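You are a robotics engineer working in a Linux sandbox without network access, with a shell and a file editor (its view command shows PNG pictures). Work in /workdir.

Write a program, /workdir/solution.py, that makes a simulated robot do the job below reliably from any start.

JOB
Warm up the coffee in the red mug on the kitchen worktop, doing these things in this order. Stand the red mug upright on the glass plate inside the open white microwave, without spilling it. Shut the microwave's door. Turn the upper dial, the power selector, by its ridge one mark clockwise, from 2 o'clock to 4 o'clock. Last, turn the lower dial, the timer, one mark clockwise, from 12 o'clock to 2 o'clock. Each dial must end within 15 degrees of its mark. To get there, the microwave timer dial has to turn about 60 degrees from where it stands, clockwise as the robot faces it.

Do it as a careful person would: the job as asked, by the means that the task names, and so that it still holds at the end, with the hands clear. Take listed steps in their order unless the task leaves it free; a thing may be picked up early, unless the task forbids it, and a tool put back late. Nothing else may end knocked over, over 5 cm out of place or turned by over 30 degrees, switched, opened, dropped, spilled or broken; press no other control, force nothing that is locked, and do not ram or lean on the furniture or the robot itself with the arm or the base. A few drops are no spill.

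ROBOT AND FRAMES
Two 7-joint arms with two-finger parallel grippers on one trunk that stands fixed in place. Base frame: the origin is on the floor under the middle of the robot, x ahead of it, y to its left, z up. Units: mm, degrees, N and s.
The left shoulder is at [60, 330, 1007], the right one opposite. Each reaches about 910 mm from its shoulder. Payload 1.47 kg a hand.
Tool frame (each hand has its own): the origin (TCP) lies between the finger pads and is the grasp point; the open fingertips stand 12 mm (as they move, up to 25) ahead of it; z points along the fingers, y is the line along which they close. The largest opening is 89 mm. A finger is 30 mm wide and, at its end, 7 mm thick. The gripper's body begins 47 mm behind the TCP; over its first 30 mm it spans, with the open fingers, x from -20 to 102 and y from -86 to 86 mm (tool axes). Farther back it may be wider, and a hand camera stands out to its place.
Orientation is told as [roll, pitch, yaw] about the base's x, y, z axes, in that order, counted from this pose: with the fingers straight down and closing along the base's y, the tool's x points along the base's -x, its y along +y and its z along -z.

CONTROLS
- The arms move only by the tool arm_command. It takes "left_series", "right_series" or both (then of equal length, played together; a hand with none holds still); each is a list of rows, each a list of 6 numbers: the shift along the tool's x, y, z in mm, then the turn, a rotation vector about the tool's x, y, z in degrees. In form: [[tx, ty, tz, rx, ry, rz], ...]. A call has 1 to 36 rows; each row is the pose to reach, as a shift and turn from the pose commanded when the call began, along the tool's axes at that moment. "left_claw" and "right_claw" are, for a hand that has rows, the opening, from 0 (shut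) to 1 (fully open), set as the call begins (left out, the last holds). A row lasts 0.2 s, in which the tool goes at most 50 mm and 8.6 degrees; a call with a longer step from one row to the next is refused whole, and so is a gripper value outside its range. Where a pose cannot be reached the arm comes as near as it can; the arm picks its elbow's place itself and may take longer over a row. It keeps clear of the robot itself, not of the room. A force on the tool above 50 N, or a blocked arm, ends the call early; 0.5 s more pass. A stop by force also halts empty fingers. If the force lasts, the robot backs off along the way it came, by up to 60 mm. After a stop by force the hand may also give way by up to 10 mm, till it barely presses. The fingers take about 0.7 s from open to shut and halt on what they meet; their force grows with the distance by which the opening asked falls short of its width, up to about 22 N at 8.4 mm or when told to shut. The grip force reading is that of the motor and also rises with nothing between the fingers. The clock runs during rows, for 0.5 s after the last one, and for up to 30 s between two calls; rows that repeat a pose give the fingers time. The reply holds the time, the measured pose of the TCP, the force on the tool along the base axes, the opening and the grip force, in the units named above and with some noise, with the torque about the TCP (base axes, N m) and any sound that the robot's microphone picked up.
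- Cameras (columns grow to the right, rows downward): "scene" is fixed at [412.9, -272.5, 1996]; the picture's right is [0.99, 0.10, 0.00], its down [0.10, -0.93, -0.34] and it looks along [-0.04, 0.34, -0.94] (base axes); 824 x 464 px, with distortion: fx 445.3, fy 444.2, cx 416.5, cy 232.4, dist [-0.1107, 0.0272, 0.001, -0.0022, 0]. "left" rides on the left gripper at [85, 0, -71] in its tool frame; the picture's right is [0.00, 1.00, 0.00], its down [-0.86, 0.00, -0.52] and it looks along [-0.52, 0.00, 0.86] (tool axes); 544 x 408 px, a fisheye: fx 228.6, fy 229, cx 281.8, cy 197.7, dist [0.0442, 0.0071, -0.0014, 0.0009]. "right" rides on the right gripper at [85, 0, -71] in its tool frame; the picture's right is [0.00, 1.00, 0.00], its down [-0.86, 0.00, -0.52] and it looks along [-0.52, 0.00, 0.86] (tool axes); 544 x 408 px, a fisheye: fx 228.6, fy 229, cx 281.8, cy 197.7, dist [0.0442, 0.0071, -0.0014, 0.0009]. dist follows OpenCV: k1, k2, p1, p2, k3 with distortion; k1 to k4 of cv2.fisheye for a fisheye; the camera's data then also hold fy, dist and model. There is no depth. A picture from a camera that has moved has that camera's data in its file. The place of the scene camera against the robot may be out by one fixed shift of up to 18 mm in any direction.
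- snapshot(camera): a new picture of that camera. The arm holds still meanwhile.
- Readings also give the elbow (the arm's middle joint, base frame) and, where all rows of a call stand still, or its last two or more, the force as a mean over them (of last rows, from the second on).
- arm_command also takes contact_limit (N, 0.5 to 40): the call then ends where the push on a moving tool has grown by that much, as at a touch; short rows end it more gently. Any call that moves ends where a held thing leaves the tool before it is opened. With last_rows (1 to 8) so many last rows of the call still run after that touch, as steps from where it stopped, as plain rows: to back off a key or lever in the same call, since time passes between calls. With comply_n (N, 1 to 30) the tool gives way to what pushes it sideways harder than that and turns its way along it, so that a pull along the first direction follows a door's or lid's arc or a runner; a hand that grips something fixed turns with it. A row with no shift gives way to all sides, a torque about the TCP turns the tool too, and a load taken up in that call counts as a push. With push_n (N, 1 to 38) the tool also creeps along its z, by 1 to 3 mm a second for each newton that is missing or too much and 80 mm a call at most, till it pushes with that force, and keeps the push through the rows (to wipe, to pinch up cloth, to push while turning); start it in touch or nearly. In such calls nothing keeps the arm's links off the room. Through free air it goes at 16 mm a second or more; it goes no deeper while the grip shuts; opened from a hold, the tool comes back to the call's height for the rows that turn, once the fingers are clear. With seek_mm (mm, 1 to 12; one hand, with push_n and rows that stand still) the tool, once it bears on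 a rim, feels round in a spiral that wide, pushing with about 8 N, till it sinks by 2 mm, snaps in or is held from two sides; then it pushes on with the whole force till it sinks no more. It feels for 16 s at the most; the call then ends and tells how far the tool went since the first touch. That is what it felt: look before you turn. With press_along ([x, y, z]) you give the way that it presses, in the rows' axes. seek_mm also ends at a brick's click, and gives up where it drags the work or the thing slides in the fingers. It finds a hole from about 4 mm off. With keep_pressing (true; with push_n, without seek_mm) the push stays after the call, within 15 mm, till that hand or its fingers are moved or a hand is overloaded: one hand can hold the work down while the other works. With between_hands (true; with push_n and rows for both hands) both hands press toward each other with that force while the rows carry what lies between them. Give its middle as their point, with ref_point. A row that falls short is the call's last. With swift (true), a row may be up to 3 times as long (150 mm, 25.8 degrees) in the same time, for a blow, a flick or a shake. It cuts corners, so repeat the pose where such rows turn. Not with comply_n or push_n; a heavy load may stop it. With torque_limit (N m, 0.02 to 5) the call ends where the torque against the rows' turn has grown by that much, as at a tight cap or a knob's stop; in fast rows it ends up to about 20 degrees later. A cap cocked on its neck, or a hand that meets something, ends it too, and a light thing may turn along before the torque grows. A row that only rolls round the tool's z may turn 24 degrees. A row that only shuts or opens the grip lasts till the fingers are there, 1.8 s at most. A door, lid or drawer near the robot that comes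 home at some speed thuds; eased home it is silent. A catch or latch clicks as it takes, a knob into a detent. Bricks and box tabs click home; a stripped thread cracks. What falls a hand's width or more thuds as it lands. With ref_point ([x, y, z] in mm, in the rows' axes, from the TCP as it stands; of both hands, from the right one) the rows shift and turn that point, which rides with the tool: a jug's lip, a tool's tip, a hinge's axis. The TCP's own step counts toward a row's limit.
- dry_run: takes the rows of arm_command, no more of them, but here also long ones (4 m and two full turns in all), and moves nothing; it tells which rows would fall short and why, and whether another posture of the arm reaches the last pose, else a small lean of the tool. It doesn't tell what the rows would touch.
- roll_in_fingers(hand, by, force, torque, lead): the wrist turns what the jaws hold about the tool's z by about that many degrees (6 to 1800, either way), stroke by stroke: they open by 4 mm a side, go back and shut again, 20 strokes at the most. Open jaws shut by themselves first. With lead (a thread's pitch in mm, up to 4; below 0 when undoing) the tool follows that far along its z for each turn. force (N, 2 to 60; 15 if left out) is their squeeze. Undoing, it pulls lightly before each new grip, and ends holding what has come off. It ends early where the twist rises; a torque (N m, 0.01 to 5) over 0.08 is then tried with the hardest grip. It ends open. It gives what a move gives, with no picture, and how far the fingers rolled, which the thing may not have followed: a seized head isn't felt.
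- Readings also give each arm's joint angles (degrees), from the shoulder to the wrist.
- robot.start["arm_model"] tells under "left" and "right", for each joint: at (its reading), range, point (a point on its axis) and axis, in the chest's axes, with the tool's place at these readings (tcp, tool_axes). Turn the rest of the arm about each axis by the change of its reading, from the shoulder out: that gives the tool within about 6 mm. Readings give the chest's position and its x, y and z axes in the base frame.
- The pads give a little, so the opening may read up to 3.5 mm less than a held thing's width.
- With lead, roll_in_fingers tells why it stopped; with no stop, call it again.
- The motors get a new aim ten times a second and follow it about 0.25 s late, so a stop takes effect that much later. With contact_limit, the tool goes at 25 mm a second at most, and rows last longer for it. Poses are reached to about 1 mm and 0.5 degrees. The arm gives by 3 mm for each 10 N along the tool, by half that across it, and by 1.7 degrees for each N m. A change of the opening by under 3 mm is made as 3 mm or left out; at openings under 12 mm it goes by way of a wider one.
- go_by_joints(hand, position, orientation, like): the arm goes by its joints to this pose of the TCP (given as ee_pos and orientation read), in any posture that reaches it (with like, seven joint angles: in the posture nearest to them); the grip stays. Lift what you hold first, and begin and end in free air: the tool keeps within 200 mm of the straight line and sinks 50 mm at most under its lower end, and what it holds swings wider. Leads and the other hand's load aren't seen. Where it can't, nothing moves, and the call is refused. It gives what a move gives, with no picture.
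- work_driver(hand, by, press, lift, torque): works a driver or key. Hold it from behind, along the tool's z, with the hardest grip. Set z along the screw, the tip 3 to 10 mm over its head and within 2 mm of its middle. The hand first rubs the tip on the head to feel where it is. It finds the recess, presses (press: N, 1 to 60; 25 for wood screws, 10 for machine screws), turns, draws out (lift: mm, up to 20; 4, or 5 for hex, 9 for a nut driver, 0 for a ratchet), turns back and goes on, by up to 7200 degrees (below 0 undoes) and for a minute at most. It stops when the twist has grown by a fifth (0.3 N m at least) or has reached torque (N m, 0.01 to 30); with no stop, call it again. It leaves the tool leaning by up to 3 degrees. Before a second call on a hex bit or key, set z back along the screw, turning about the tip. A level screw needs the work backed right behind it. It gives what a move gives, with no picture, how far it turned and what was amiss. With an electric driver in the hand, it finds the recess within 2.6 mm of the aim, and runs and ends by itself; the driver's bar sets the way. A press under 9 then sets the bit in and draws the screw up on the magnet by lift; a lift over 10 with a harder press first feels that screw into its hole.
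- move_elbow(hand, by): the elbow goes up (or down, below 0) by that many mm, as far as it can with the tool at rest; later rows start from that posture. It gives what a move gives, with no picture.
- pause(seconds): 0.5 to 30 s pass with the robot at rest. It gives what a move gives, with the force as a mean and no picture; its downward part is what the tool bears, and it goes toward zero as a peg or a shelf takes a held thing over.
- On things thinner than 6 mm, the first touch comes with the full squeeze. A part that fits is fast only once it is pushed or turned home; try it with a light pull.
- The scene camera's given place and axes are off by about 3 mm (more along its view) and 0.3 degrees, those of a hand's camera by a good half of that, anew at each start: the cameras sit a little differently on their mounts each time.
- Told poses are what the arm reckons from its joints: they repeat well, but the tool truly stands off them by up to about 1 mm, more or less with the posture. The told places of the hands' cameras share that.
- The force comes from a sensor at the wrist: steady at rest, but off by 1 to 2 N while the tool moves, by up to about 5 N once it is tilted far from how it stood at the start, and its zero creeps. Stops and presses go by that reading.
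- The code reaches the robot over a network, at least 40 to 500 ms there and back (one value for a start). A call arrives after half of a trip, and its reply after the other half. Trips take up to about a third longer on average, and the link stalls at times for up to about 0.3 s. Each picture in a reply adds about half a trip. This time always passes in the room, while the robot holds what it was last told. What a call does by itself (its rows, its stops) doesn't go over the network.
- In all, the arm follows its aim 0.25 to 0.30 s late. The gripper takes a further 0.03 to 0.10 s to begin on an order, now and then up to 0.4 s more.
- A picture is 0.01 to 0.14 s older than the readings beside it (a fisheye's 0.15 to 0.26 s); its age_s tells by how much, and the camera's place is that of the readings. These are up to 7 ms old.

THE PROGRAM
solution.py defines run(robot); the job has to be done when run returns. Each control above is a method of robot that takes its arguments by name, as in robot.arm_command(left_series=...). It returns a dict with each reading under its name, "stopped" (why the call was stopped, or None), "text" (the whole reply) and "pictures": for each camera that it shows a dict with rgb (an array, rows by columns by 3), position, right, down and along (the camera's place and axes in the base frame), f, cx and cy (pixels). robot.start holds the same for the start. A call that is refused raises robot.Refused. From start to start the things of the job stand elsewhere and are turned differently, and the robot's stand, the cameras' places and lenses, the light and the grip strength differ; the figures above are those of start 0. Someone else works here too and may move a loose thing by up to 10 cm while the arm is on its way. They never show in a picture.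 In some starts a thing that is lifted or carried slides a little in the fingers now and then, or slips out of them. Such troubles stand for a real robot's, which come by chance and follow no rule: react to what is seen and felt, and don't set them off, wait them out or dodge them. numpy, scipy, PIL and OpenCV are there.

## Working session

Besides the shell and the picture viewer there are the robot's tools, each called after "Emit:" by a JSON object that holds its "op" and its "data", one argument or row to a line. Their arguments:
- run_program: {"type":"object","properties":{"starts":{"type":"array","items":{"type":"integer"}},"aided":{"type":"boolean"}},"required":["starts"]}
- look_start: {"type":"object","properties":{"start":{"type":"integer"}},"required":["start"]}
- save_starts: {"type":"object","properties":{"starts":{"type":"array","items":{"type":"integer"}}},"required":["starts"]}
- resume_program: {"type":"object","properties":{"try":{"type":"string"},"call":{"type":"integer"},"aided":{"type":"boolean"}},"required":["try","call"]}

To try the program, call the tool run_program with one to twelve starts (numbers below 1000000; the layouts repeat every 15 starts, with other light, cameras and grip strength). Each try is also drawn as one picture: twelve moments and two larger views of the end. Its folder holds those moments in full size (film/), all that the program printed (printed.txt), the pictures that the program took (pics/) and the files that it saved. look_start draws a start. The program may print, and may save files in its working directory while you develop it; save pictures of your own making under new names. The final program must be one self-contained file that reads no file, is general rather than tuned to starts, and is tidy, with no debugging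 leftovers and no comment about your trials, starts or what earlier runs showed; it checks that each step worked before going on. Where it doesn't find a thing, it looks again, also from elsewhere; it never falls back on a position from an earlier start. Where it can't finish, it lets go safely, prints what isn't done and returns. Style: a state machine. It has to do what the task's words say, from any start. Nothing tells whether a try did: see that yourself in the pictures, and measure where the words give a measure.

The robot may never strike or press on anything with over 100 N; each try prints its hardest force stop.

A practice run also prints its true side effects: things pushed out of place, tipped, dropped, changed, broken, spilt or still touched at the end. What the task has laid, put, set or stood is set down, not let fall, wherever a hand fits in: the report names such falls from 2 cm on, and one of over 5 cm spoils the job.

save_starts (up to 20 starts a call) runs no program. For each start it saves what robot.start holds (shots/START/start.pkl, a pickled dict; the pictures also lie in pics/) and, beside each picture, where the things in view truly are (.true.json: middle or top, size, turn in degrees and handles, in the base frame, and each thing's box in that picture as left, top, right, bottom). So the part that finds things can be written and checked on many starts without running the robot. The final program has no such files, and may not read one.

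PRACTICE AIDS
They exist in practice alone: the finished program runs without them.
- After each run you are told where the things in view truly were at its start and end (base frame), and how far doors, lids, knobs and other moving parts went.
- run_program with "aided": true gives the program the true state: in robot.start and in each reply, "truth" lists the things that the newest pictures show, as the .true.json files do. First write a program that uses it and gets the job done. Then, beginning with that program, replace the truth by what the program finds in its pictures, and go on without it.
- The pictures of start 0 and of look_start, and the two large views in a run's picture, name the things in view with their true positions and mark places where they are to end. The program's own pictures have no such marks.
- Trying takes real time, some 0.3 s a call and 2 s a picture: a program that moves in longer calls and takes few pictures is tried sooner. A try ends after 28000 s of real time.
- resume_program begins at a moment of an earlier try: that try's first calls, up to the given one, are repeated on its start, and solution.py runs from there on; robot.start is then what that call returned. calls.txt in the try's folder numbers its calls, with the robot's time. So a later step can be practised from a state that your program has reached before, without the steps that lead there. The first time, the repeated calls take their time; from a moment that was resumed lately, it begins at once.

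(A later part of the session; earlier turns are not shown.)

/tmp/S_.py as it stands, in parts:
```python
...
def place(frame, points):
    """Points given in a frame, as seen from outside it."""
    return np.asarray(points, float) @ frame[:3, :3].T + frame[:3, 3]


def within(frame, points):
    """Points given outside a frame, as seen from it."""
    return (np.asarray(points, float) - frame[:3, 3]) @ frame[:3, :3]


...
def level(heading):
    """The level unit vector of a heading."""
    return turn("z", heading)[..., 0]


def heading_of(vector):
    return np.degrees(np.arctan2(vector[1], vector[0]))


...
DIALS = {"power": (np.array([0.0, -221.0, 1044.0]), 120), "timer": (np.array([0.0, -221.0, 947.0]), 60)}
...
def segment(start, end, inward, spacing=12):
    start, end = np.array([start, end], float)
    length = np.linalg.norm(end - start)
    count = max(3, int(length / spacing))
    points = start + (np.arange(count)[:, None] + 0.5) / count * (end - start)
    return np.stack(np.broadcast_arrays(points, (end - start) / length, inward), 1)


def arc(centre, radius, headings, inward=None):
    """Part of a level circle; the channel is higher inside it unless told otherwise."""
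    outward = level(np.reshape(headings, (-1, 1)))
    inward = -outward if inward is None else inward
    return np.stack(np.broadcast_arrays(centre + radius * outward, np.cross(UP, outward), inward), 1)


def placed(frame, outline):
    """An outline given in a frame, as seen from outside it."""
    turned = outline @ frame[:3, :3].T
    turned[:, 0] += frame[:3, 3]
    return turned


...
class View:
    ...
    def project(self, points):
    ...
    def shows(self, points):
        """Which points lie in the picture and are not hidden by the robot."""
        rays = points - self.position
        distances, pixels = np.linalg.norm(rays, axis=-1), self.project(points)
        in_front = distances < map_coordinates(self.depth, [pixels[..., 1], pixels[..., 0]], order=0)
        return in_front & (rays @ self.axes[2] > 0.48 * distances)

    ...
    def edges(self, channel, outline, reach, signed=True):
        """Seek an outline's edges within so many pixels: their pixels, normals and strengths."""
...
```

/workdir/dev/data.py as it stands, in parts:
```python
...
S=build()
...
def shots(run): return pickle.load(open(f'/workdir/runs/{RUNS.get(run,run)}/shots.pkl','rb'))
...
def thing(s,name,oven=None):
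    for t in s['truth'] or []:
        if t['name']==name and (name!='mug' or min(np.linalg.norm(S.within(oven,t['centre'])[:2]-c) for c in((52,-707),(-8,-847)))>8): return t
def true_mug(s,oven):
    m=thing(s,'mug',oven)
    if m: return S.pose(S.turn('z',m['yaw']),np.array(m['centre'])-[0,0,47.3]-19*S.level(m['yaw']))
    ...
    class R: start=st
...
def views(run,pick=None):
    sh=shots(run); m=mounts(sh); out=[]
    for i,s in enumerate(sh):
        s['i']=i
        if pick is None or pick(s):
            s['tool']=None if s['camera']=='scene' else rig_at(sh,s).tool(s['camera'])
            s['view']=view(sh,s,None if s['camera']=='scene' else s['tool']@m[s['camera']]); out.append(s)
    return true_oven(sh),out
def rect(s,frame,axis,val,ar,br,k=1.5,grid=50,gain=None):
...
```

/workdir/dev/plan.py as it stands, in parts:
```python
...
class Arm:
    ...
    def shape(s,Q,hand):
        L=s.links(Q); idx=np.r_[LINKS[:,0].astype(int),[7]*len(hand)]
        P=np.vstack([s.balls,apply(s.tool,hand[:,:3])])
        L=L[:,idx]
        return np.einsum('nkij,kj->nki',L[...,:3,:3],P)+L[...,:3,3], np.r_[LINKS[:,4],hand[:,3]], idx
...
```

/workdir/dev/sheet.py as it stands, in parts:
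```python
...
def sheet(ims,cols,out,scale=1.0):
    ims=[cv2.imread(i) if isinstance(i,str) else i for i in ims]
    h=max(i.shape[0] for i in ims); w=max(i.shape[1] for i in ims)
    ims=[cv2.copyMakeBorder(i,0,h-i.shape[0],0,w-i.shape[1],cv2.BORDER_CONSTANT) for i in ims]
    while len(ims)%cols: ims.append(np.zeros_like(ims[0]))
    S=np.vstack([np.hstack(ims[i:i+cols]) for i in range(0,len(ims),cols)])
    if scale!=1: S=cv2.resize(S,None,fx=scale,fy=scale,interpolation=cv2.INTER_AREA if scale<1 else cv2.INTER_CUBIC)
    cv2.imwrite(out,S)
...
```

```bash
cd /workdir; cat src/g_job.py; cat dev/eyes_aided.py dev/logwrap.py dev/runwrap.py dev/data.py dev/learn.py
```

```text
# ------------------------------------------------------------------------------ the job

class Job:
    """The state machine: each state is a method that returns the next one."""

    def __init__(self, robot):
        self.kitchen = Kitchen()
        self.rig = Rig(robot, self.kitchen)
        self.eyes = Eyes(self.rig)

    def run(self):
        state = self.find_microwave
        while state:
            self.rig.robot.tag = state.__name__
            print(self.rig.reading['clock'], state.__name__)
            state = state()

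    def glide(self, side, poses, **options):
        stop = self.rig.glide(side, poses, **options)
        if stop:
            raise Setback(stop)

    def find_microwave(self):
        rig, kitchen = self.rig, self.kitchen
        kitchen.oven, kitchen.door = self.eyes.oven()
        for side, view in (("right", (10, 65, (-250, -450, 1200))), ("left", (10, 50, (-230, -60, 1200)))):
            if rig.begin([viewing_move(kitchen.oven, side, *view)]):
                self.eyes.look(side)
        kitchen.mug = self.eyes.mug()
        return self.choose

    def choose(self):
        foot = within(self.kitchen.oven, self.kitchen.mug[:3, 3])
        if foot[0] > 100:
            return self.shut_door
        if any(self.rig.feasible(loading_moves(self.kitchen.oven, self.kitchen.mug), AMPLE_ROOM if self.fresh else LEAST_ROOM)):
            return self.load_mug
        return self.ready_mug
    fresh = True

    def take_mug(self, moves):
        rig, kitchen = self.rig, self.kitchen
        move = rig.begin(moves)
        if not move:
            raise Setback("no way to take the mug")
        side = move.side
        print(move.recipe.func.__name__, [a for a in move.recipe.args if np.ndim(a) == 0])
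        for stage in ("look", "hover"):
            if stage == "hover":
                self.glide(side, [move["hover"]])
            self.eyes.look(side)
            old, kitchen.mug = kitchen.mug, self.eyes.mug()
            if steps(old, kitchen.mug, 15, 10) > 1:
                print('mug moved', old[:3, 3], kitchen.mug[:3, 3])
                return None
            move = move.recipe(kitchen.mug)
        self.glide(side, [move["hover"]])
        self.glide(side, [move["grasp"]], contact_limit=4)
        self.eyes.look(side)
        rig.grip(side, 0)
        self.glide(side, [move["lift"]], mm=10)
        self.eyes.look(side)
        return move

    def set_down(self, move):
        side = move.side
        self.glide(side, [shifted(move["down"], 10 * UP)], mm=12)
        stop = self.rig.glide(side, [shifted(move["down"], -8 * UP)], mm=2, contact_limit=2.5)
        print('down', stop is not None, (self.rig.tool(side) - move["down"])[:3, 3].round(1))
        self.rig.grip(side, FULL_OPENING)
        self.eyes.look(side)
        self.glide(side, [move["out"]], mm=15)
        self.eyes.look(side)
        self.kitchen.mug = self.eyes.mug()

    def ready_mug(self):
        rig, oven = self.rig, self.kitchen.oven
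        def moves():
            for spot in READY_PLACES:
                load = next(rig.feasible(loading_moves(oven, oven @ pose(np.eye(3), spot), True)), None)
                if load:
                    yield from readying_moves(oven, self.kitchen.mug, load["grasp"] @ load.load)
        move = self.take_mug(moves())
        if move:
            self.glide(move.side, [move[name] for name in move.carry[1:]], mm=20, degrees=8)
            self.eyes.look(move.side)
            self.set_down(move)
            self.fresh = False
        return self.choose

    def load_mug(self):
        move = self.take_mug(loading_moves(self.kitchen.oven, self.kitchen.mug))
        if move:
            self.glide(move.side, [move[name] for name in move.carry[1:-1]], mm=20, degrees=5)
            self.eyes.look(move.side)
            self.glide(move.side, [move["over"]], contact_limit=6)
            self.eyes.look(move.side)
            self.set_down(move)
        return self.choose

    def shut_door(self):
        rig, kitchen = self.rig, self.kitchen
        move = rig.begin(door_moves(kitchen.oven, kitchen.door))
        if not move:
            raise Setback("no way to push the door")
        self.eyes.look(move.side)
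        self.glide(move.side, [step for at, step in move.poses.items() if at > 7], mm=20)
        self.eyes.look(move.side)
        stop = rig.glide(move.side, [step for at, step in move.poses.items() if at <= 7], mm=3, contact_limit=25)
        print('door', stop is not None, (rig.tool(move.side) - move[-1.5])[:3, 3].round(1))
        kitchen.door = 0
        self.glide(move.side, [step for at, step in move.poses.items() if at < 20][::-1])
        self.eyes.look(move.side)
        return self.set_power

    def set_dial(self, name):
        rig, oven = self.rig, self.kitchen.oven
        move = rig.begin(dial_moves(oven, name, DIALS[name][1] - 60))
        if not move:
            raise Setback("no way to the dial")
        side = move.side
        self.eyes.look(side)
        self.glide(side, [move["hover"]])
        self.eyes.look(side)
        along = oven[:3, 0]
        stop = rig.glide(side, [shifted(move["grasp"], 6 * along)], mm=2.5, contact_limit=3)
        depth = (rig.tool(side) - move["grasp"])[:3, 3] @ along
        print(name, side, stop is not None, depth)
        self.glide(side, [shifted(move["grasp"], (depth - 2) * along)])
        rig.grip(side, 0)
        self.glide(side, [shifted(move["turned"], (depth - 2) * along)], degrees=5)
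        rig.grip(side, DIAL_OPENING)
        self.glide(side, [move["off"]])
        self.glide(side, [move["out"]])
        self.eyes.look(side)

    def set_power(self):
        self.set_dial("power")
        return self.set_timer

    def set_timer(self):
        self.set_dial("timer")
        return self.clear_hands

    def clear_hands(self):
        pass


def run(robot):
    Job(robot).run()
class Eyes:
    def __init__(self, rig):
        self.rig = rig; self.th = {}; self.take(rig.robot.start['truth'])
    def take(self, truth):
        self.th.update({t['name']: t for t in truth if t['name'] != 'mug'})
        o = self.oven()[0]
        for t in truth:
            if t['name'] == 'mug' and min(np.linalg.norm(within(o, t['centre'])[:2] - c) for c in ((52, -707), (-8, -847))) > 8:
                self.th['mug'] = t
    def look(self, side):
        self.rig.reading = self.rig.robot.pause(seconds=.5)
        self.take(self.rig.robot.snapshot(camera=side)['truth'])
    def oven(self):
        d = self.th['microwave door']
        return pose(np.eye(3), np.array(d['pivot']) * [1, 1, 0] - HINGE), d['now']
    def mug(self):
        m = self.th['mug']
        return pose(turn('z', m['yaw']), np.r_[m['centre'][:2], m['foot_top_z'][0]] - 19 * level(m['yaw']))




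class Logged:
    def __init__(s, robot):
        s.robot, s.start, s.Refused, s.log, s.last = robot, robot.start, robot.Refused, [], robot.start
        s.shots = [dict(camera=c, picture=p, reading={k: v for k, v in robot.start.items() if k != 'pictures'}, truth=robot.start.get('truth'), tag='start') for c, p in robot.start['pictures'].items()]
        s.tag = ''
    def __getattr__(s, name):
        def call(**kw):
            try: r = getattr(s.robot, name)(**kw)
            except s.Refused as e:
                s.log.append(f"{len(s.log)+1} {s.tag} {name} REFUSED {e} {kw}"); raise
            if name == 'snapshot':
                s.shots.append(dict(camera=kw['camera'], picture=r['pictures'][kw['camera']], reading={k: v for k, v in s.last.items() if k != 'pictures'}, truth=r.get('truth'), tag=s.tag))
                s.log.append(f"{len(s.log)+1} {s.tag} snapshot {kw['camera']} #{len(s.shots)-1}")
            elif name == 'dry_run': s.log.append(f"{len(s.log)+1} {s.tag} dry {r['text']}")
            else:
                s.last = r
                h = kw.get('hand') or ('left' if 'left_series' in kw else 'right' if 'right_series' in kw else None)
                extra = [l for l in r['text'].split('\n') if not l.startswith(('clock', 'left_', 'right_', 'chest', 'left joints', 'right joints'))]
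                line = f"{len(s.log)+1} {s.tag} t={r['clock']} {name[:5]} {h} " + str({k: (len(v) if 'series' in k else np.round(v).tolist() if k == 'like' else v) for k, v in kw.items() if k not in ('hand', 'position', 'orientation')})
                for h in ([h] if h else SIDES):
                    line += f" p={r[h+'_ee_pos']} F={r[h+'_wrist_force']} M={r[h+'_wrist_torque']} w={r[h+'_width']} q={np.round(r[h+'_joint angles']).astype(int).tolist()}"
                s.log.append(line + (f" STOP {r['stopped']}" if r['stopped'] else '') + (' ' + ' | '.join(extra) if extra else ''))
            return r
        return call
    def save(s):
        import pickle
        open('log.txt', 'w').write('\n'.join(s.log) + '\n'); pickle.dump(s.shots, open('shots.pkl', 'wb'))
_run = run
def run(robot):
    import traceback, time
    robot = Logged(robot); t = time.process_time()
    try: _run(robot)
    except Exception: print(traceback.format_exc()[-900:])
    finally: robot.save(); print('cpu', round(time.process_time() - t))
import sys,pickle,glob,numpy as np,cv2,importlib.util,time
from sheet import sheet
import types
def build():
    src=''.join(open(f).read() for f in sorted(glob.glob('/workdir/src/[a-g]*_*.py')))
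    open('/tmp/S_.py','w').write(src)
    spec=importlib.util.spec_from_file_location('S','/tmp/S_.py'); S=importlib.util.module_from_spec(spec); sys.modules['S']=S; spec.loader.exec_module(S); return S
S=build()
RUNS={0:'005_start0',3:'005_start3',**{n:f'006_start{n}' for n in(1,2,4,5,6,7,8)},**{n:f'007_start{n}' for n in range(9,15)}}
def shots(run): return pickle.load(open(f'/workdir/runs/{RUNS.get(run,run)}/shots.pkl','rb'))
def true_oven(sh):
    for s in sh:
        for t in s['truth'] or []:
            if t['name']=='microwave door': return S.pose(np.eye(3),np.array(t['pivot'])*[1,1,0]-S.HINGE)
def thing(s,name,oven=None):
    for t in s['truth'] or []:
        if t['name']==name and (name!='mug' or min(np.linalg.norm(S.within(oven,t['centre'])[:2]-c) for c in((52,-707),(-8,-847)))>8): return t
def true_mug(s,oven):
    m=thing(s,'mug',oven)
    if m: return S.pose(S.turn('z',m['yaw']),np.array(m['centre'])-[0,0,47.3]-19*S.level(m['yaw']))
def rig_at(sh,s):
    st=dict(sh[0]['reading']); 
    class R: start=st
    r=S.Rig(R,S.Kitchen()); r.reading=s['reading']; return r
def view(sh,s,cam=None):
    r=rig_at(sh,s); return S.View(s['picture'],S.camera_pose(s['picture']) if cam is None else cam,np.vstack([r.body(h) for h in S.SIDES]))
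def draw(s,v,outlines=(),mask=False,zoom=1,pts=()):
    im=s['picture']['rgb'][:,:,::-1].copy()
    if mask: im[v.depth<9e4]=im[v.depth<9e4]//2+np.array([100,0,0],np.uint8)
    if zoom!=1: im=cv2.resize(im,None,fx=zoom,fy=zoom,interpolation=cv2.INTER_CUBIC)
    for o,c in zip(outlines,[(0,255,0),(255,255,0),(255,0,255),(0,255,255)]*5):
        for p in v.project(o[:,0] if o.ndim==3 else o): cv2.circle(im,tuple((((p+.5)*zoom-.5)*16).clip(-1e6,1e6).astype(int)),16,c,-1,cv2.LINE_AA,4)
    return im
def mounts(sh):
    out={}
    for h in S.SIDES:
        c=[]
        for s in [s for s in sh if s['camera']==h and s['reading'][h+'_width']>88][:3]:
            T=rig_at(sh,s).tool(h); e,q=S.mount_error(view(sh,s),T); c.append((q,S.shifted(np.linalg.inv(T)@S.camera_pose(s['picture']),e)))
        out[h]=max(c,key=lambda t:t[0])[1]
    return out
def views(run,pick=None):
    sh=shots(run); m=mounts(sh); out=[]
    for i,s in enumerate(sh):
        s['i']=i
        if pick is None or pick(s):
            s['tool']=None if s['camera']=='scene' else rig_at(sh,s).tool(s['camera'])
            s['view']=view(sh,s,None if s['camera']=='scene' else s['tool']@m[s['camera']]); out.append(s)
    return true_oven(sh),out
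def rect(s,frame,axis,val,ar,br,k=1.5,grid=50,gain=None):
    a=np.arange(ar[0],ar[1],np.sign(ar[1]-ar[0])/k); b=np.arange(br[0],br[1],np.sign(br[1]-br[0])/k)
    A,B=np.meshgrid(a,b); V=np.full_like(A,val)
    uv=s['view'].project(S.place(frame,np.stack({'x':(V,A,B),'z':(B,A,V),'y':(A,V,B)}[axis],-1))).astype(np.float32)
    im=cv2.remap(s['picture']['rgb'][:,:,::-1].copy(),uv[...,0],uv[...,1],cv2.INTER_CUBIC)
    if gain: im=np.clip((im.astype(float)-np.percentile(im,gain))*255/(np.percentile(im,100-gain)-np.percentile(im,gain)),0,255).astype(np.uint8)
    ov=im.copy()
    for v in range(int(np.ceil(min(ar)/grid))*grid,int(max(ar)),grid):
        i=int(round(abs(v-ar[0])*k)); cv2.line(ov,(i,0),(i,im.shape[0]),(255,0,0),1); cv2.putText(im,str(v),(i+2,11),0,.38,(0,200,0),1,cv2.LINE_AA)
    for v in range(int(np.ceil(min(br)/grid))*grid,int(max(br)),grid):
        i=int(round(abs(v-br[0])*k)); cv2.line(ov,(0,i),(im.shape[1],i),(255,0,0),1); cv2.putText(im,str(v),(2,i-2),0,.38,(0,200,0),1,cv2.LINE_AA)
    return cv2.addWeighted(im,.8,ov,.2,0)
from data import *
from scipy.optimize import least_squares
np.set_printoptions(suppress=True,precision=1)
def learn(name,outline,data,channel,dirs,reaches=(6,3,2),signed=True):
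    """data: list of (group, view, frame); shift the outline along dirs to agree with all views"""
    dirs=np.array(dirs,float); x=np.zeros(len(dirs))
    for reach in reaches:
        F=[]
        for g,v,fr,boxes in data:
            o=outline.copy(); o[:,0]+=x@dirs; O=S.placed(fr,o); k=v.shows(O[:,0])
            if boxes is not None: k&=boxes(v,O[:,0])
            if k.sum()>1: px,n,st=v.edges(channel,O[k],reach,signed); F.append((g,v,fr,outline[k,0],px,n,st))
        if not F: print(name,'unseen'); return
        res=lambda x:[((v.project(S.place(fr,P+x@dirs))-px)*n).sum(1) for g,v,fr,P,px,n,st in F]
        w=np.minimum(np.concatenate([f[-1] for f in F])/.3,1)
        x=least_squares(lambda x:np.r_[w*np.concatenate(res(x)),x/3],x,loss='cauchy',f_scale=.8).x
    r=res(x); t=''
    for g in dict.fromkeys(f[0] for f in F):
        rr=np.concatenate([a for a,f in zip(r,F) if f[0]==g]); st=np.concatenate([f[-1] for f in F if f[0]==g])
        t+=f' | {g} n{len(rr)} st{np.median(st):.2f} r{np.median(rr):+.1f} in{np.mean((abs(rr)<1.2)&(st>.15)):.2f}'
    print(f'{name:14s}{channel:6s}',x@dirs,t)
X,Y,Z=np.eye(3)
```

```bash
cd /workdir/dev; cat sheet.py; export OMP_NUM_THREADS=1 OPENBLAS_NUM_THREADS=1; cat > /tmp/v1.py <<'E'
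import sys; sys.path.insert(0,'/workdir/dev')
from data import *
ims=[]
for n in (0,9):
    sh=shots(n)
    print([(i,s['camera'],s['tag']) for i,s in enumerate(sh)])
    for i in (0,3,4):
        im=sh[i]['picture']['rgb'][:,:,::-1]
        ims.append(cv2.resize(im,(int(im.shape[1]*408/im.shape[0]),408)))
cv2.imwrite('/workdir/pics/o1.png',np.vstack([np.hstack(ims[:3]),np.hstack(ims[3:])]))
print(sh[0]['truth'])
E
python3 /tmp/v1.py
```

```text
import sys,cv2,numpy as np
def sheet(ims,cols,out,scale=1.0):
    ims=[cv2.imread(i) if isinstance(i,str) else i for i in ims]
    h=max(i.shape[0] for i in ims); w=max(i.shape[1] for i in ims)
    ims=[cv2.copyMakeBorder(i,0,h-i.shape[0],0,w-i.shape[1],cv2.BORDER_CONSTANT) for i in ims]
    while len(ims)%cols: ims.append(np.zeros_like(ims[0]))
    S=np.vstack([np.hstack(ims[i:i+cols]) for i in range(0,len(ims),cols)])
    if scale!=1: S=cv2.resize(S,None,fx=scale,fy=scale,interpolation=cv2.INTER_AREA if scale<1 else cv2.INTER_CUBIC)
    cv2.imwrite(out,S)
if __name__=='__main__':
    sheet(sys.argv[4:],int(sys.argv[2]),sys.argv[1],float(sys.argv[3]))
[(0, 'scene', 'start'), (1, 'right', 'start'), (2, 'left', 'start'), (3, 'right', 'find_microwave'), (4, 'left', 'find_microwave'), (5, 'right', 'ready_mug'), (6, 'right', 'ready_mug'), (7, 'right', 'ready_mug'), (8, 'right', 'ready_mug'), (9, 'right', 'ready_mug'), (10, 'right', 'ready_mug'), (11, 'right', 'ready_mug'), (12, 'left', 'load_mug'), (13, 'left', 'load_mug'), (14, 'left', 'load_mug'), (15, 'left', 'load_mug'), (16, 'left', 'load_mug'), (17, 'left', 'load_mug'), (18, 'left', 'load_mug'), (19, 'left', 'load_mug'), (20, 'left', 'shut_door'), (21, 'left', 'shut_door'), (22, 'left', 'shut_door'), (23, 'left', 'set_power'), (24, 'left', 'set_power'), (25, 'left', 'set_power'),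 (26, 'left', 'set_timer'), (27, 'left', 'set_timer'), (28, 'left', 'set_timer')]
[(0, 'scene', 'start'), (1, 'right', 'start'), (2, 'left', 'start'), (3, 'right', 'find_microwave'), (4, 'left', 'find_microwave'), (5, 'right', 'ready_mug'), (6, 'right', 'ready_mug'), (7, 'right', 'ready_mug'), (8, 'right', 'ready_mug'), (9, 'right', 'ready_mug'), (10, 'right', 'ready_mug'), (11, 'right', 'ready_mug'), (12, 'right', 'load_mug'), (13, 'right', 'load_mug'), (14, 'right', 'load_mug'), (15, 'right', 'load_mug'), (16, 'right', 'load_mug'), (17, 'right', 'load_mug'), (18, 'right', 'load_mug'), (19, 'right', 'load_mug'), (20, 'left', 'shut_door'), (21, 'left', 'shut_door'), (22, 'left', 'shut_door'), (23, 'right', 'set_power'), (24, 'right', 'set_power'), (25, 'right', 'set_power')]
[{'name': 'mug', 'centre': [459.0, -628.0, 957.0], 'size': [116.0, 78.0, 95.0], 'yaw': -146.0, 'tilt': 0, 'foot_top_z': [910.0, 1005.0], 'handles': [[414.0, -658.0, 965.0]]}, {'name': 'microwave plate', 'top': [733.0, -22.0, 902.0], 'size': [197.0, 197.0], 'yaw': -90.0}, {'name': 'microwave door', 'centre': [382.0, 144.0, 991.0], 'handles': [[237.0, 196.0, 991.0]], 'moves': 'turns', 'axis': [0.0, 0.0, -1.0], 'pivot': [554.0, 158.0, 985.0], 'now': 90.0, 'shut_open': [0.0, 100.0]}, {'name': 'microwave power dial', 'centre': [540.0, -244.0, 1044.0], 'handles': [[540.0, -244.0, 1044.0]], 'moves': 'turns', 'axis': [1.0, 0.0, 0.0], 'pivot': [554.0, -244.0, 1044.0], 'now': 60.0, 'shut_open': [0.0, 180.0]}, {'name': 'microwave timer dial', 'centre': [540.0, -244.0, 947.0], 'handles': [[540.0, -244.0, 947.0]], 'moves': 'turns', 'axis': [1.0, 0.0, 0.0], 'pivot': [554.0, -244.0, 947.0], 'now': 0.0, 'shut_open': [0.0, 300.0]}, {'name': 'pod lid', 'centre': [639.0, -550.0, 1148.0], 'handles': [[571.0, -550.0, 1151.0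]], 'moves': 'turns', 'axis': [0.0, 1.0, 0.0], 'pivot': [701.0, -550.0, 1148.0], 'now': -0.0, 'shut_open': [0.0, 85.0]}, {'name': 'tea towel', 'centre': [692.0, -70.0, 1123.0], 'corners': [[574.0, -236.0, 1120.0], [802.0, -234.0, 1122.0], [806.0, 97.0, 1121.0], [575.0, 92.0, 1121.0]], 'top_z': 1136.0, 'own_corners': [[806.0, 97.0, 1121.0], [801.0, 95.0, 1123.0], [802.0, 88.0, 1124.0], [802.0, 84.0, 1126.0]], 'lies_open': 0.27}, {'name': 'coffee maker power button', 'centre': [736.0, -518.0, 1114.0], 'handles': [[736.0, -518.0, 1117.0]], 'moves': 'slides', 'axis': [0.0, 0.0, -1.0], 'now': -0.0, 'shut_open': [0.0, 3.0]}]
```

View /workdir/pics/o1.png

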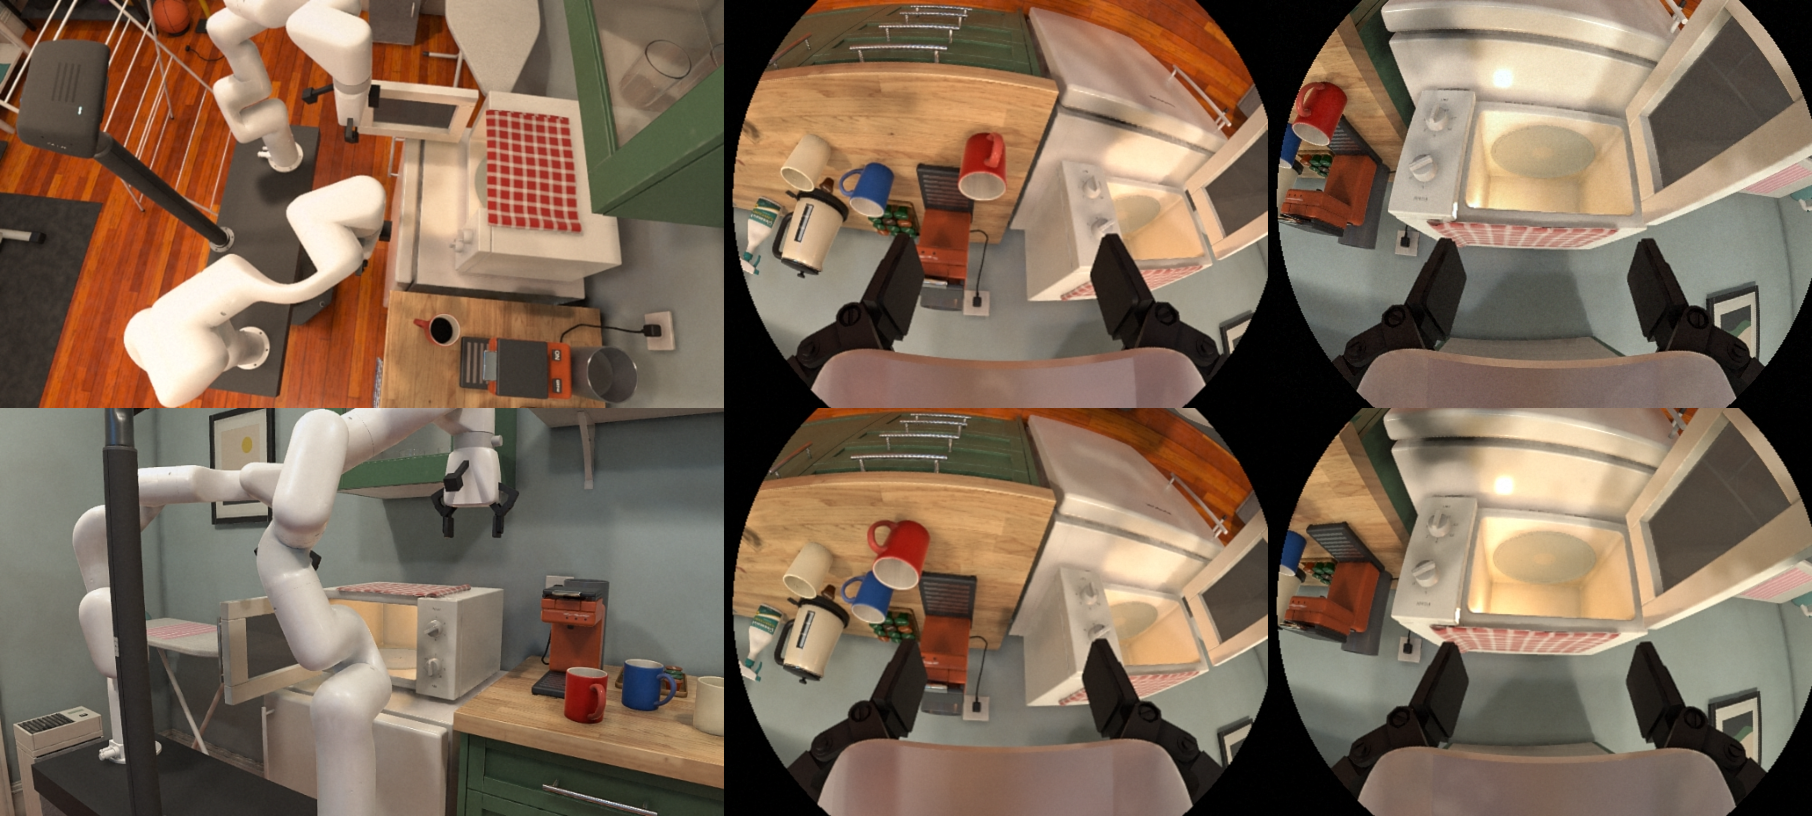

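```bash
cd /workdir/dev; export OMP_NUM_THREADS=1 OPENBLAS_NUM_THREADS=1; cat > /tmp/v2.py <<'E'
import sys; sys.path.insert(0,'/workdir/dev')
from data import *
for n in range(15):
    r=shots(n)[0]['reading']; print(n,r['left_ee_pos'],r['left_orientation'],r['right_ee_pos'],r['right_orientation'])
o,V=views(0,lambda s:s['i'] in (5,6,8,12,13,15,17,19))
ims=[s['picture']['rgb'][:,:,::-1] for s in V]
red=[cv2.cvtColor(np.clip(s['view'].red*40+40,0,255).astype(np.uint8),cv2.COLOR_GRAY2BGR) for s in V]
sheet(ims[:4]+red[:4]+ims[4:]+red[4:],4,'/workdir/pics/o1.png',0.85)
E
python3 /tmp/v2.py
```

```text
0 [337.0, 199.2, 1232.0] [0.0, -0.1, -0.1] [385.1, -69.1, 1176.0] [0.0, 0.0, 0.0]
1 [320.1, -11.1, 1186.5] [0.0, 0.0, -0.1] [315.6, -338.8, 1250.4] [0.2, -0.1, 0.0]
2 [321.1, 223.8, 1193.1] [0.0, 0.0, -0.1] [371.7, -122.3, 1191.3] [0.0, 0.0, 0.0]
3 [342.4, 190.4, 1213.5] [0.1, 0.0, 0.0] [379.0, -98.9, 1223.1] [0.0, 0.0, -0.1]
4 [300.5, 251.4, 1219.6] [0.0, 0.0, 0.0] [310.7, -78.5, 1282.0] [0.0, -0.1, 0.0]
5 [322.1, 222.2, 1267.3] [0.0, 0.0, 0.0] [308.6, -85.0, 1267.3] [0.2, 0.0, -0.1]
6 [345.4, 185.1, 1216.5] [0.0, 0.0, 0.0] [311.1, -76.9, 1269.2] [0.0, 0.0, -0.1]
7 [330.6, 209.6, 1232.5] [-0.1, 0.0, 0.0] [298.6, -115.6, 1269.1] [0.1, 0.0, -0.1]
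8 [352.7, 170.5, 1250.9] [0.0, 0.0, 0.0] [314.5, -57.4, 1278.1] [-0.1, 0.0, -0.1]
9 [320.0, 22.5, 1154.2] [-0.1, 0.0, 0.1] [349.9, -413.2, 1279.1] [0.0, -0.1, 0.0]
10 [339.7, 195.4, 1186.9] [0.0, 0.0, -0.2] [383.6, -77.9, 1195.0] [0.0, 0.0, 0.0]
11 [323.3, 220.7, 1176.9] [0.0, 0.0, 0.0] [387.0, -560.2, 1154.4] [0.0, 0.0, -0.1]
12 [331.2, 208.5, 1214.3] [0.0, 0.0, -0.1] [384.3, -565.0, 1154.3] [0.0, 0.0, 0.0]
13 [334.8, 203.6, 1239.6] [-0.1, 0.0, 0.0] [404.9, -533.0, 1258.1] [0.0, 0.0, -0.1]
14 [386.0, 67.4, 1188.2] [-0.1, -0.1, 0.2] [322.5, -221.8, 1245.0] [0.0, -0.1, 0.0]
```

View /workdir/pics/o1.png

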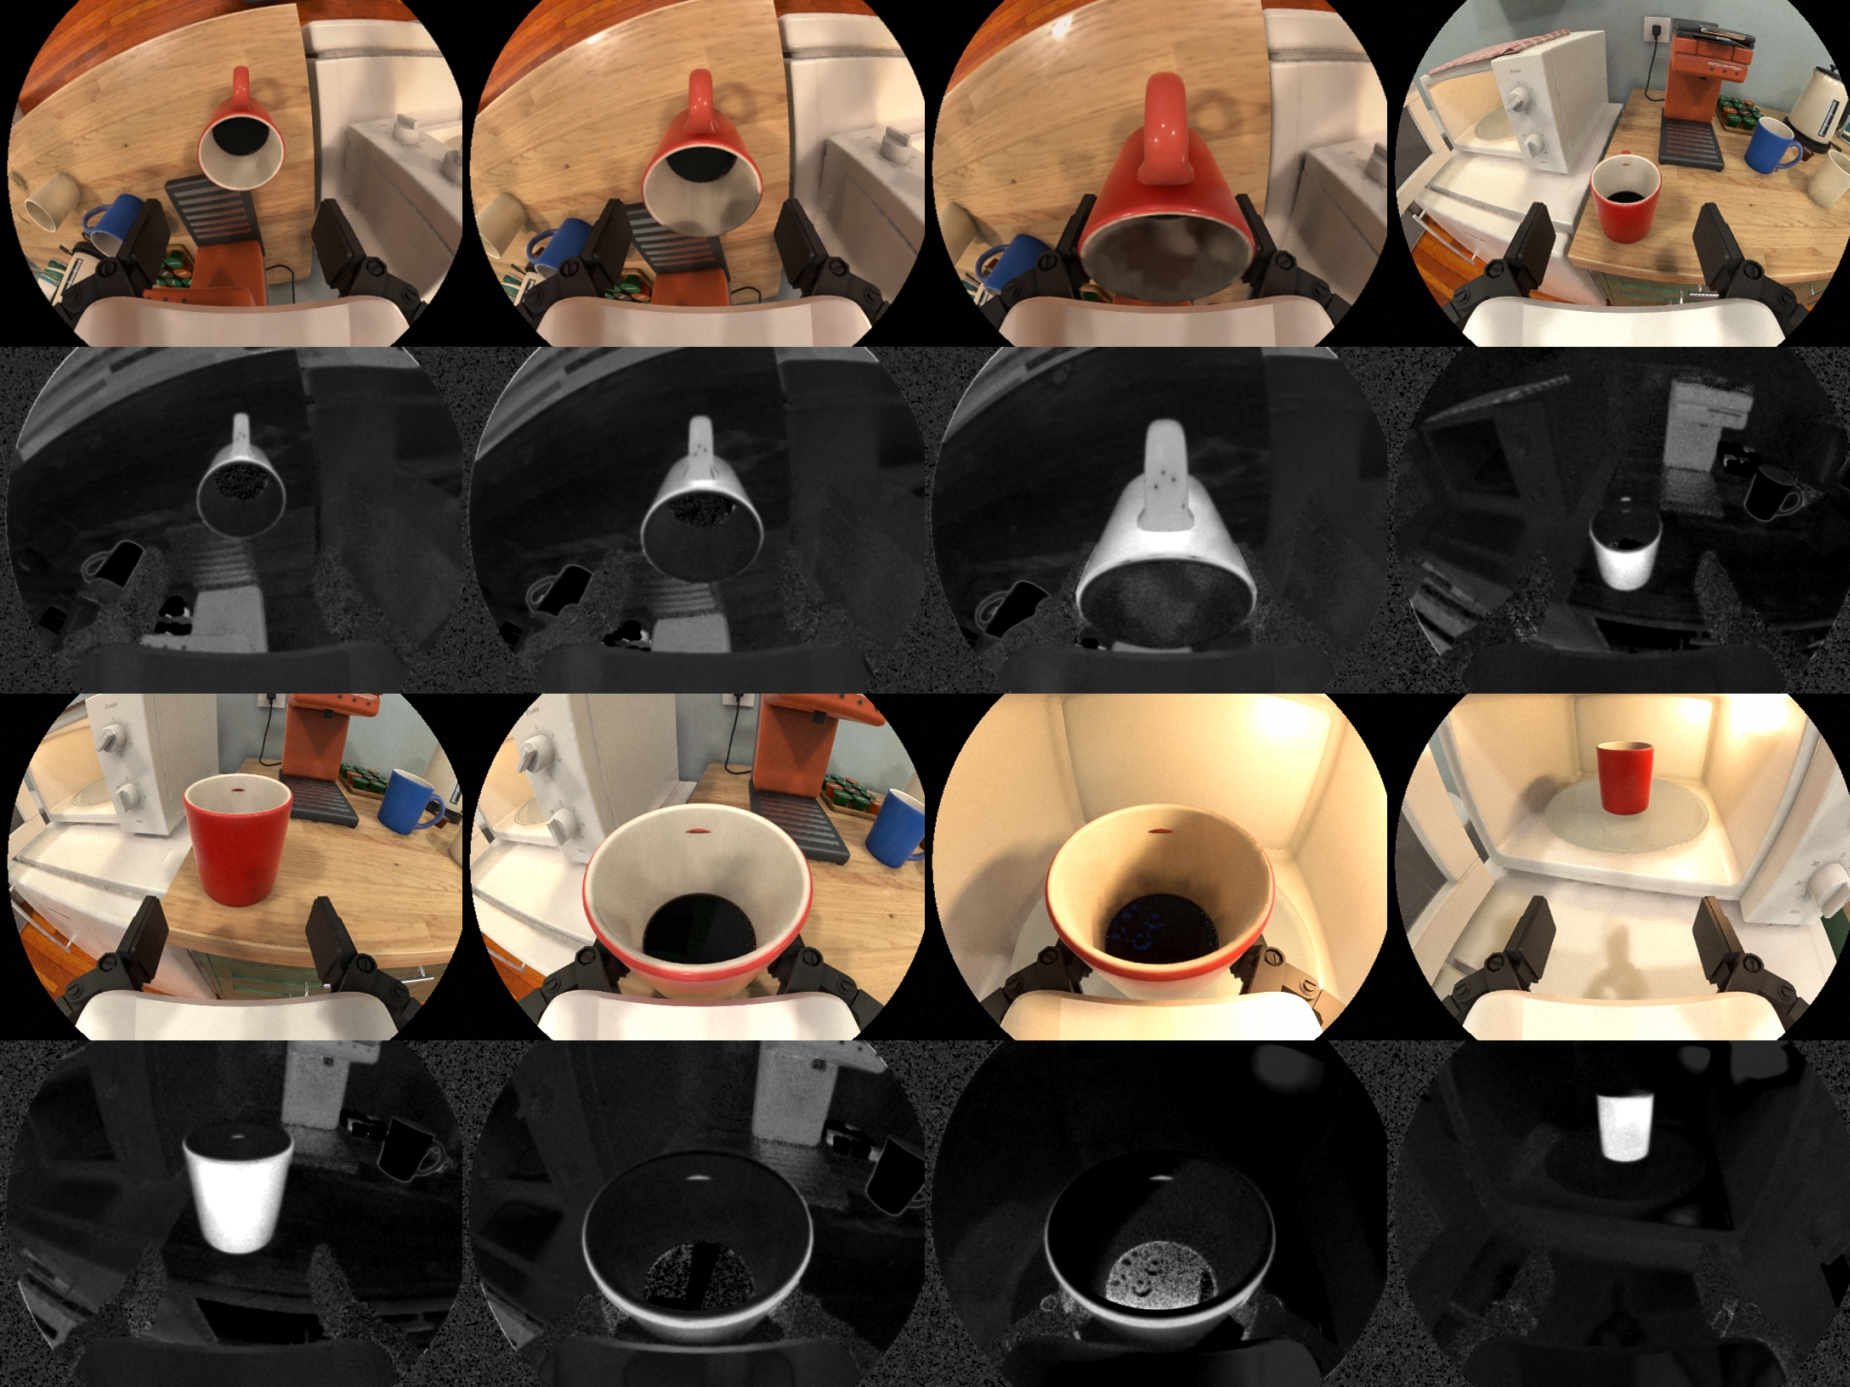

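```bash
cd /workdir/dev; export OMP_NUM_THREADS=1 OPENBLAS_NUM_THREADS=1; cat > /tmp/m1.py <<'E'
import sys; sys.path.insert(0,'/workdir/dev')
from data import *
from scipy.optimize import least_squares
np.set_printoptions(suppress=True,precision=2)
D=[]
for n in range(15):
    o,V=views(n,lambda s:s['i']>=3 and s['tag'] in('find_microwave','ready_mug','load_mug'))
    for s in V:
        m=true_mug(s,o)
        if m is not None and thing(s,'mug',o)['tilt']<1:
            v=s['view']; del v.white, v.light
            D.append((n,s['i'],v,m))
def part(kind,p,eye):
    tw=S.heading_of(eye); half=np.degrees(np.arccos(min(1,39/np.hypot(*eye[:2]))))
    if kind=='lip':
        h=tw+np.linspace(-95,95,20); return S.arc(np.array([0,0,p[1]]),p[0],h,S.level(h[:,None]))
    if kind=='foot':
        h=tw+np.linspace(-.7,.7,9)*half; return S.arc(np.array([0,0,p[1]]),p[0],h)
    if kind=='side':
        out=[]
        for sg in(1,-1):
            u=S.level(tw+sg*half); out.append(S.segment(p[0]*u+15*S.UP,p[1]*u+85*S.UP,-u,9))
        return np.concatenate(out)
for kind,p in (('lip',[37.5,94.5]),('foot',[37,2]),('side',[39,39])):
    p0=p=np.array(p,float)
    for reach in(5,3,2):
        F=[]
        for n,i,v,m in D:
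            eye=S.within(m,v.position)
            if kind!='lip' and np.hypot(*eye[:2])<75: continue
            O=S.placed(m,part(kind,p,eye)); k=v.shows(O[:,0])
            if k.sum()>2: F.append((v,m,eye,k,*v.edges('red',O[k],reach)))
        res=lambda p:[((v.project(S.place(m,part(kind,p,eye)[k,0]))-px)*nn).sum(1) for v,m,eye,k,px,nn,st in F]
        w=np.minimum(np.concatenate([f[-1] for f in F])/.3,1)
        p=least_squares(lambda p:np.r_[w*np.concatenate(res(p)),(p-p0)/3],p,loss='cauchy',f_scale=.8,max_nfev=6).x
    r=res(p); print(kind,p)
    for lo,hi in((0,100),(100,150),(150,250),(250,400),(400,900)):
        sel=[j for j,f in enumerate(F) if lo<=np.linalg.norm(f[2]-[0,0,90])<hi]
        if sel:
            rr=np.concatenate([r[j] for j in sel]); st=np.concatenate([F[j][-1] for j in sel]); print('  ',lo,len(sel),'med',np.median(rr).round(2),'st',np.percentile(st,[10,50]),'in',np.mean((abs(rr)<1.5)&(st>.2)).round(2))
E
time python3 /tmp/m1.py
```

```text
lip [38.12 96.13]
   0 61 med 0.74 st [0.11 0.65] in 0.4
   100 41 med -1.05 st [0.25 0.7 ] in 0.44
   150 41 med 0.26 st [0.32 0.78] in 0.7
   250 29 med -0.19 st [0.13 0.95] in 0.57
   400 6 med -0.21 st [0.18 0.81] in 0.68
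foot [38.27  7.93]
   0 5 med -0.72 st [0.03 0.58] in 0.51
   100 41 med 0.29 st [0.04 0.47] in 0.5
   150 41 med -0.73 st [0.24 0.69] in 0.75
   250 29 med 0.26 st [0.89 1.37] in 0.8
   400 5 med 0.75 st [1.05 1.41] in 0.7
side [37.76 39.04]
   0 5 med 0.06 st [0.26 0.52] in 0.64
   100 41 med 0.54 st [0.24 0.43] in 0.59
   150 41 med -0.23 st [0.44 0.66] in 0.72
   250 29 med -0.73 st [0.72 0.99] in 0.83
   400 7 med -1.24 st [0.9 1.1] in 0.6
real	0m6.354s
user	0m5.820s
sys	0m0.500s
```

```bash
cd /workdir/dev; export OMP_NUM_THREADS=1 OPENBLAS_NUM_THREADS=1; cat > /tmp/v3.py <<'E'
import sys; sys.path.insert(0,'/workdir/dev')
from data import *
ims=[];R=[]
for n in (0,4,7):
    o,V=views(n,lambda s:s['tag'] in('set_power','set_timer'))
    if n==0: ims=[s['picture']['rgb'][:,:,::-1] for s in V[:4]]
    for s in V:
        name=s['tag'][4:]; c=S.DIALS[name][0]
        R.append(rect(s,o,'x',-31,(c[1]+40,c[1]-40),(c[2]+40,c[2]-40),k=3.6,grid=500,gain=1))
sheet(ims,4,'/tmp/a.png',0.8); sheet(R,6,'/tmp/b.png')
a,b=cv2.imread('/tmp/a.png'),cv2.imread('/tmp/b.png'); w=min(a.shape[1],b.shape[1])
cv2.imwrite('/workdir/pics/o1.png',np.vstack([a[:,:w],b[:,:w]]))
E
python3 /tmp/v3.py
```

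```text
(no output)
```

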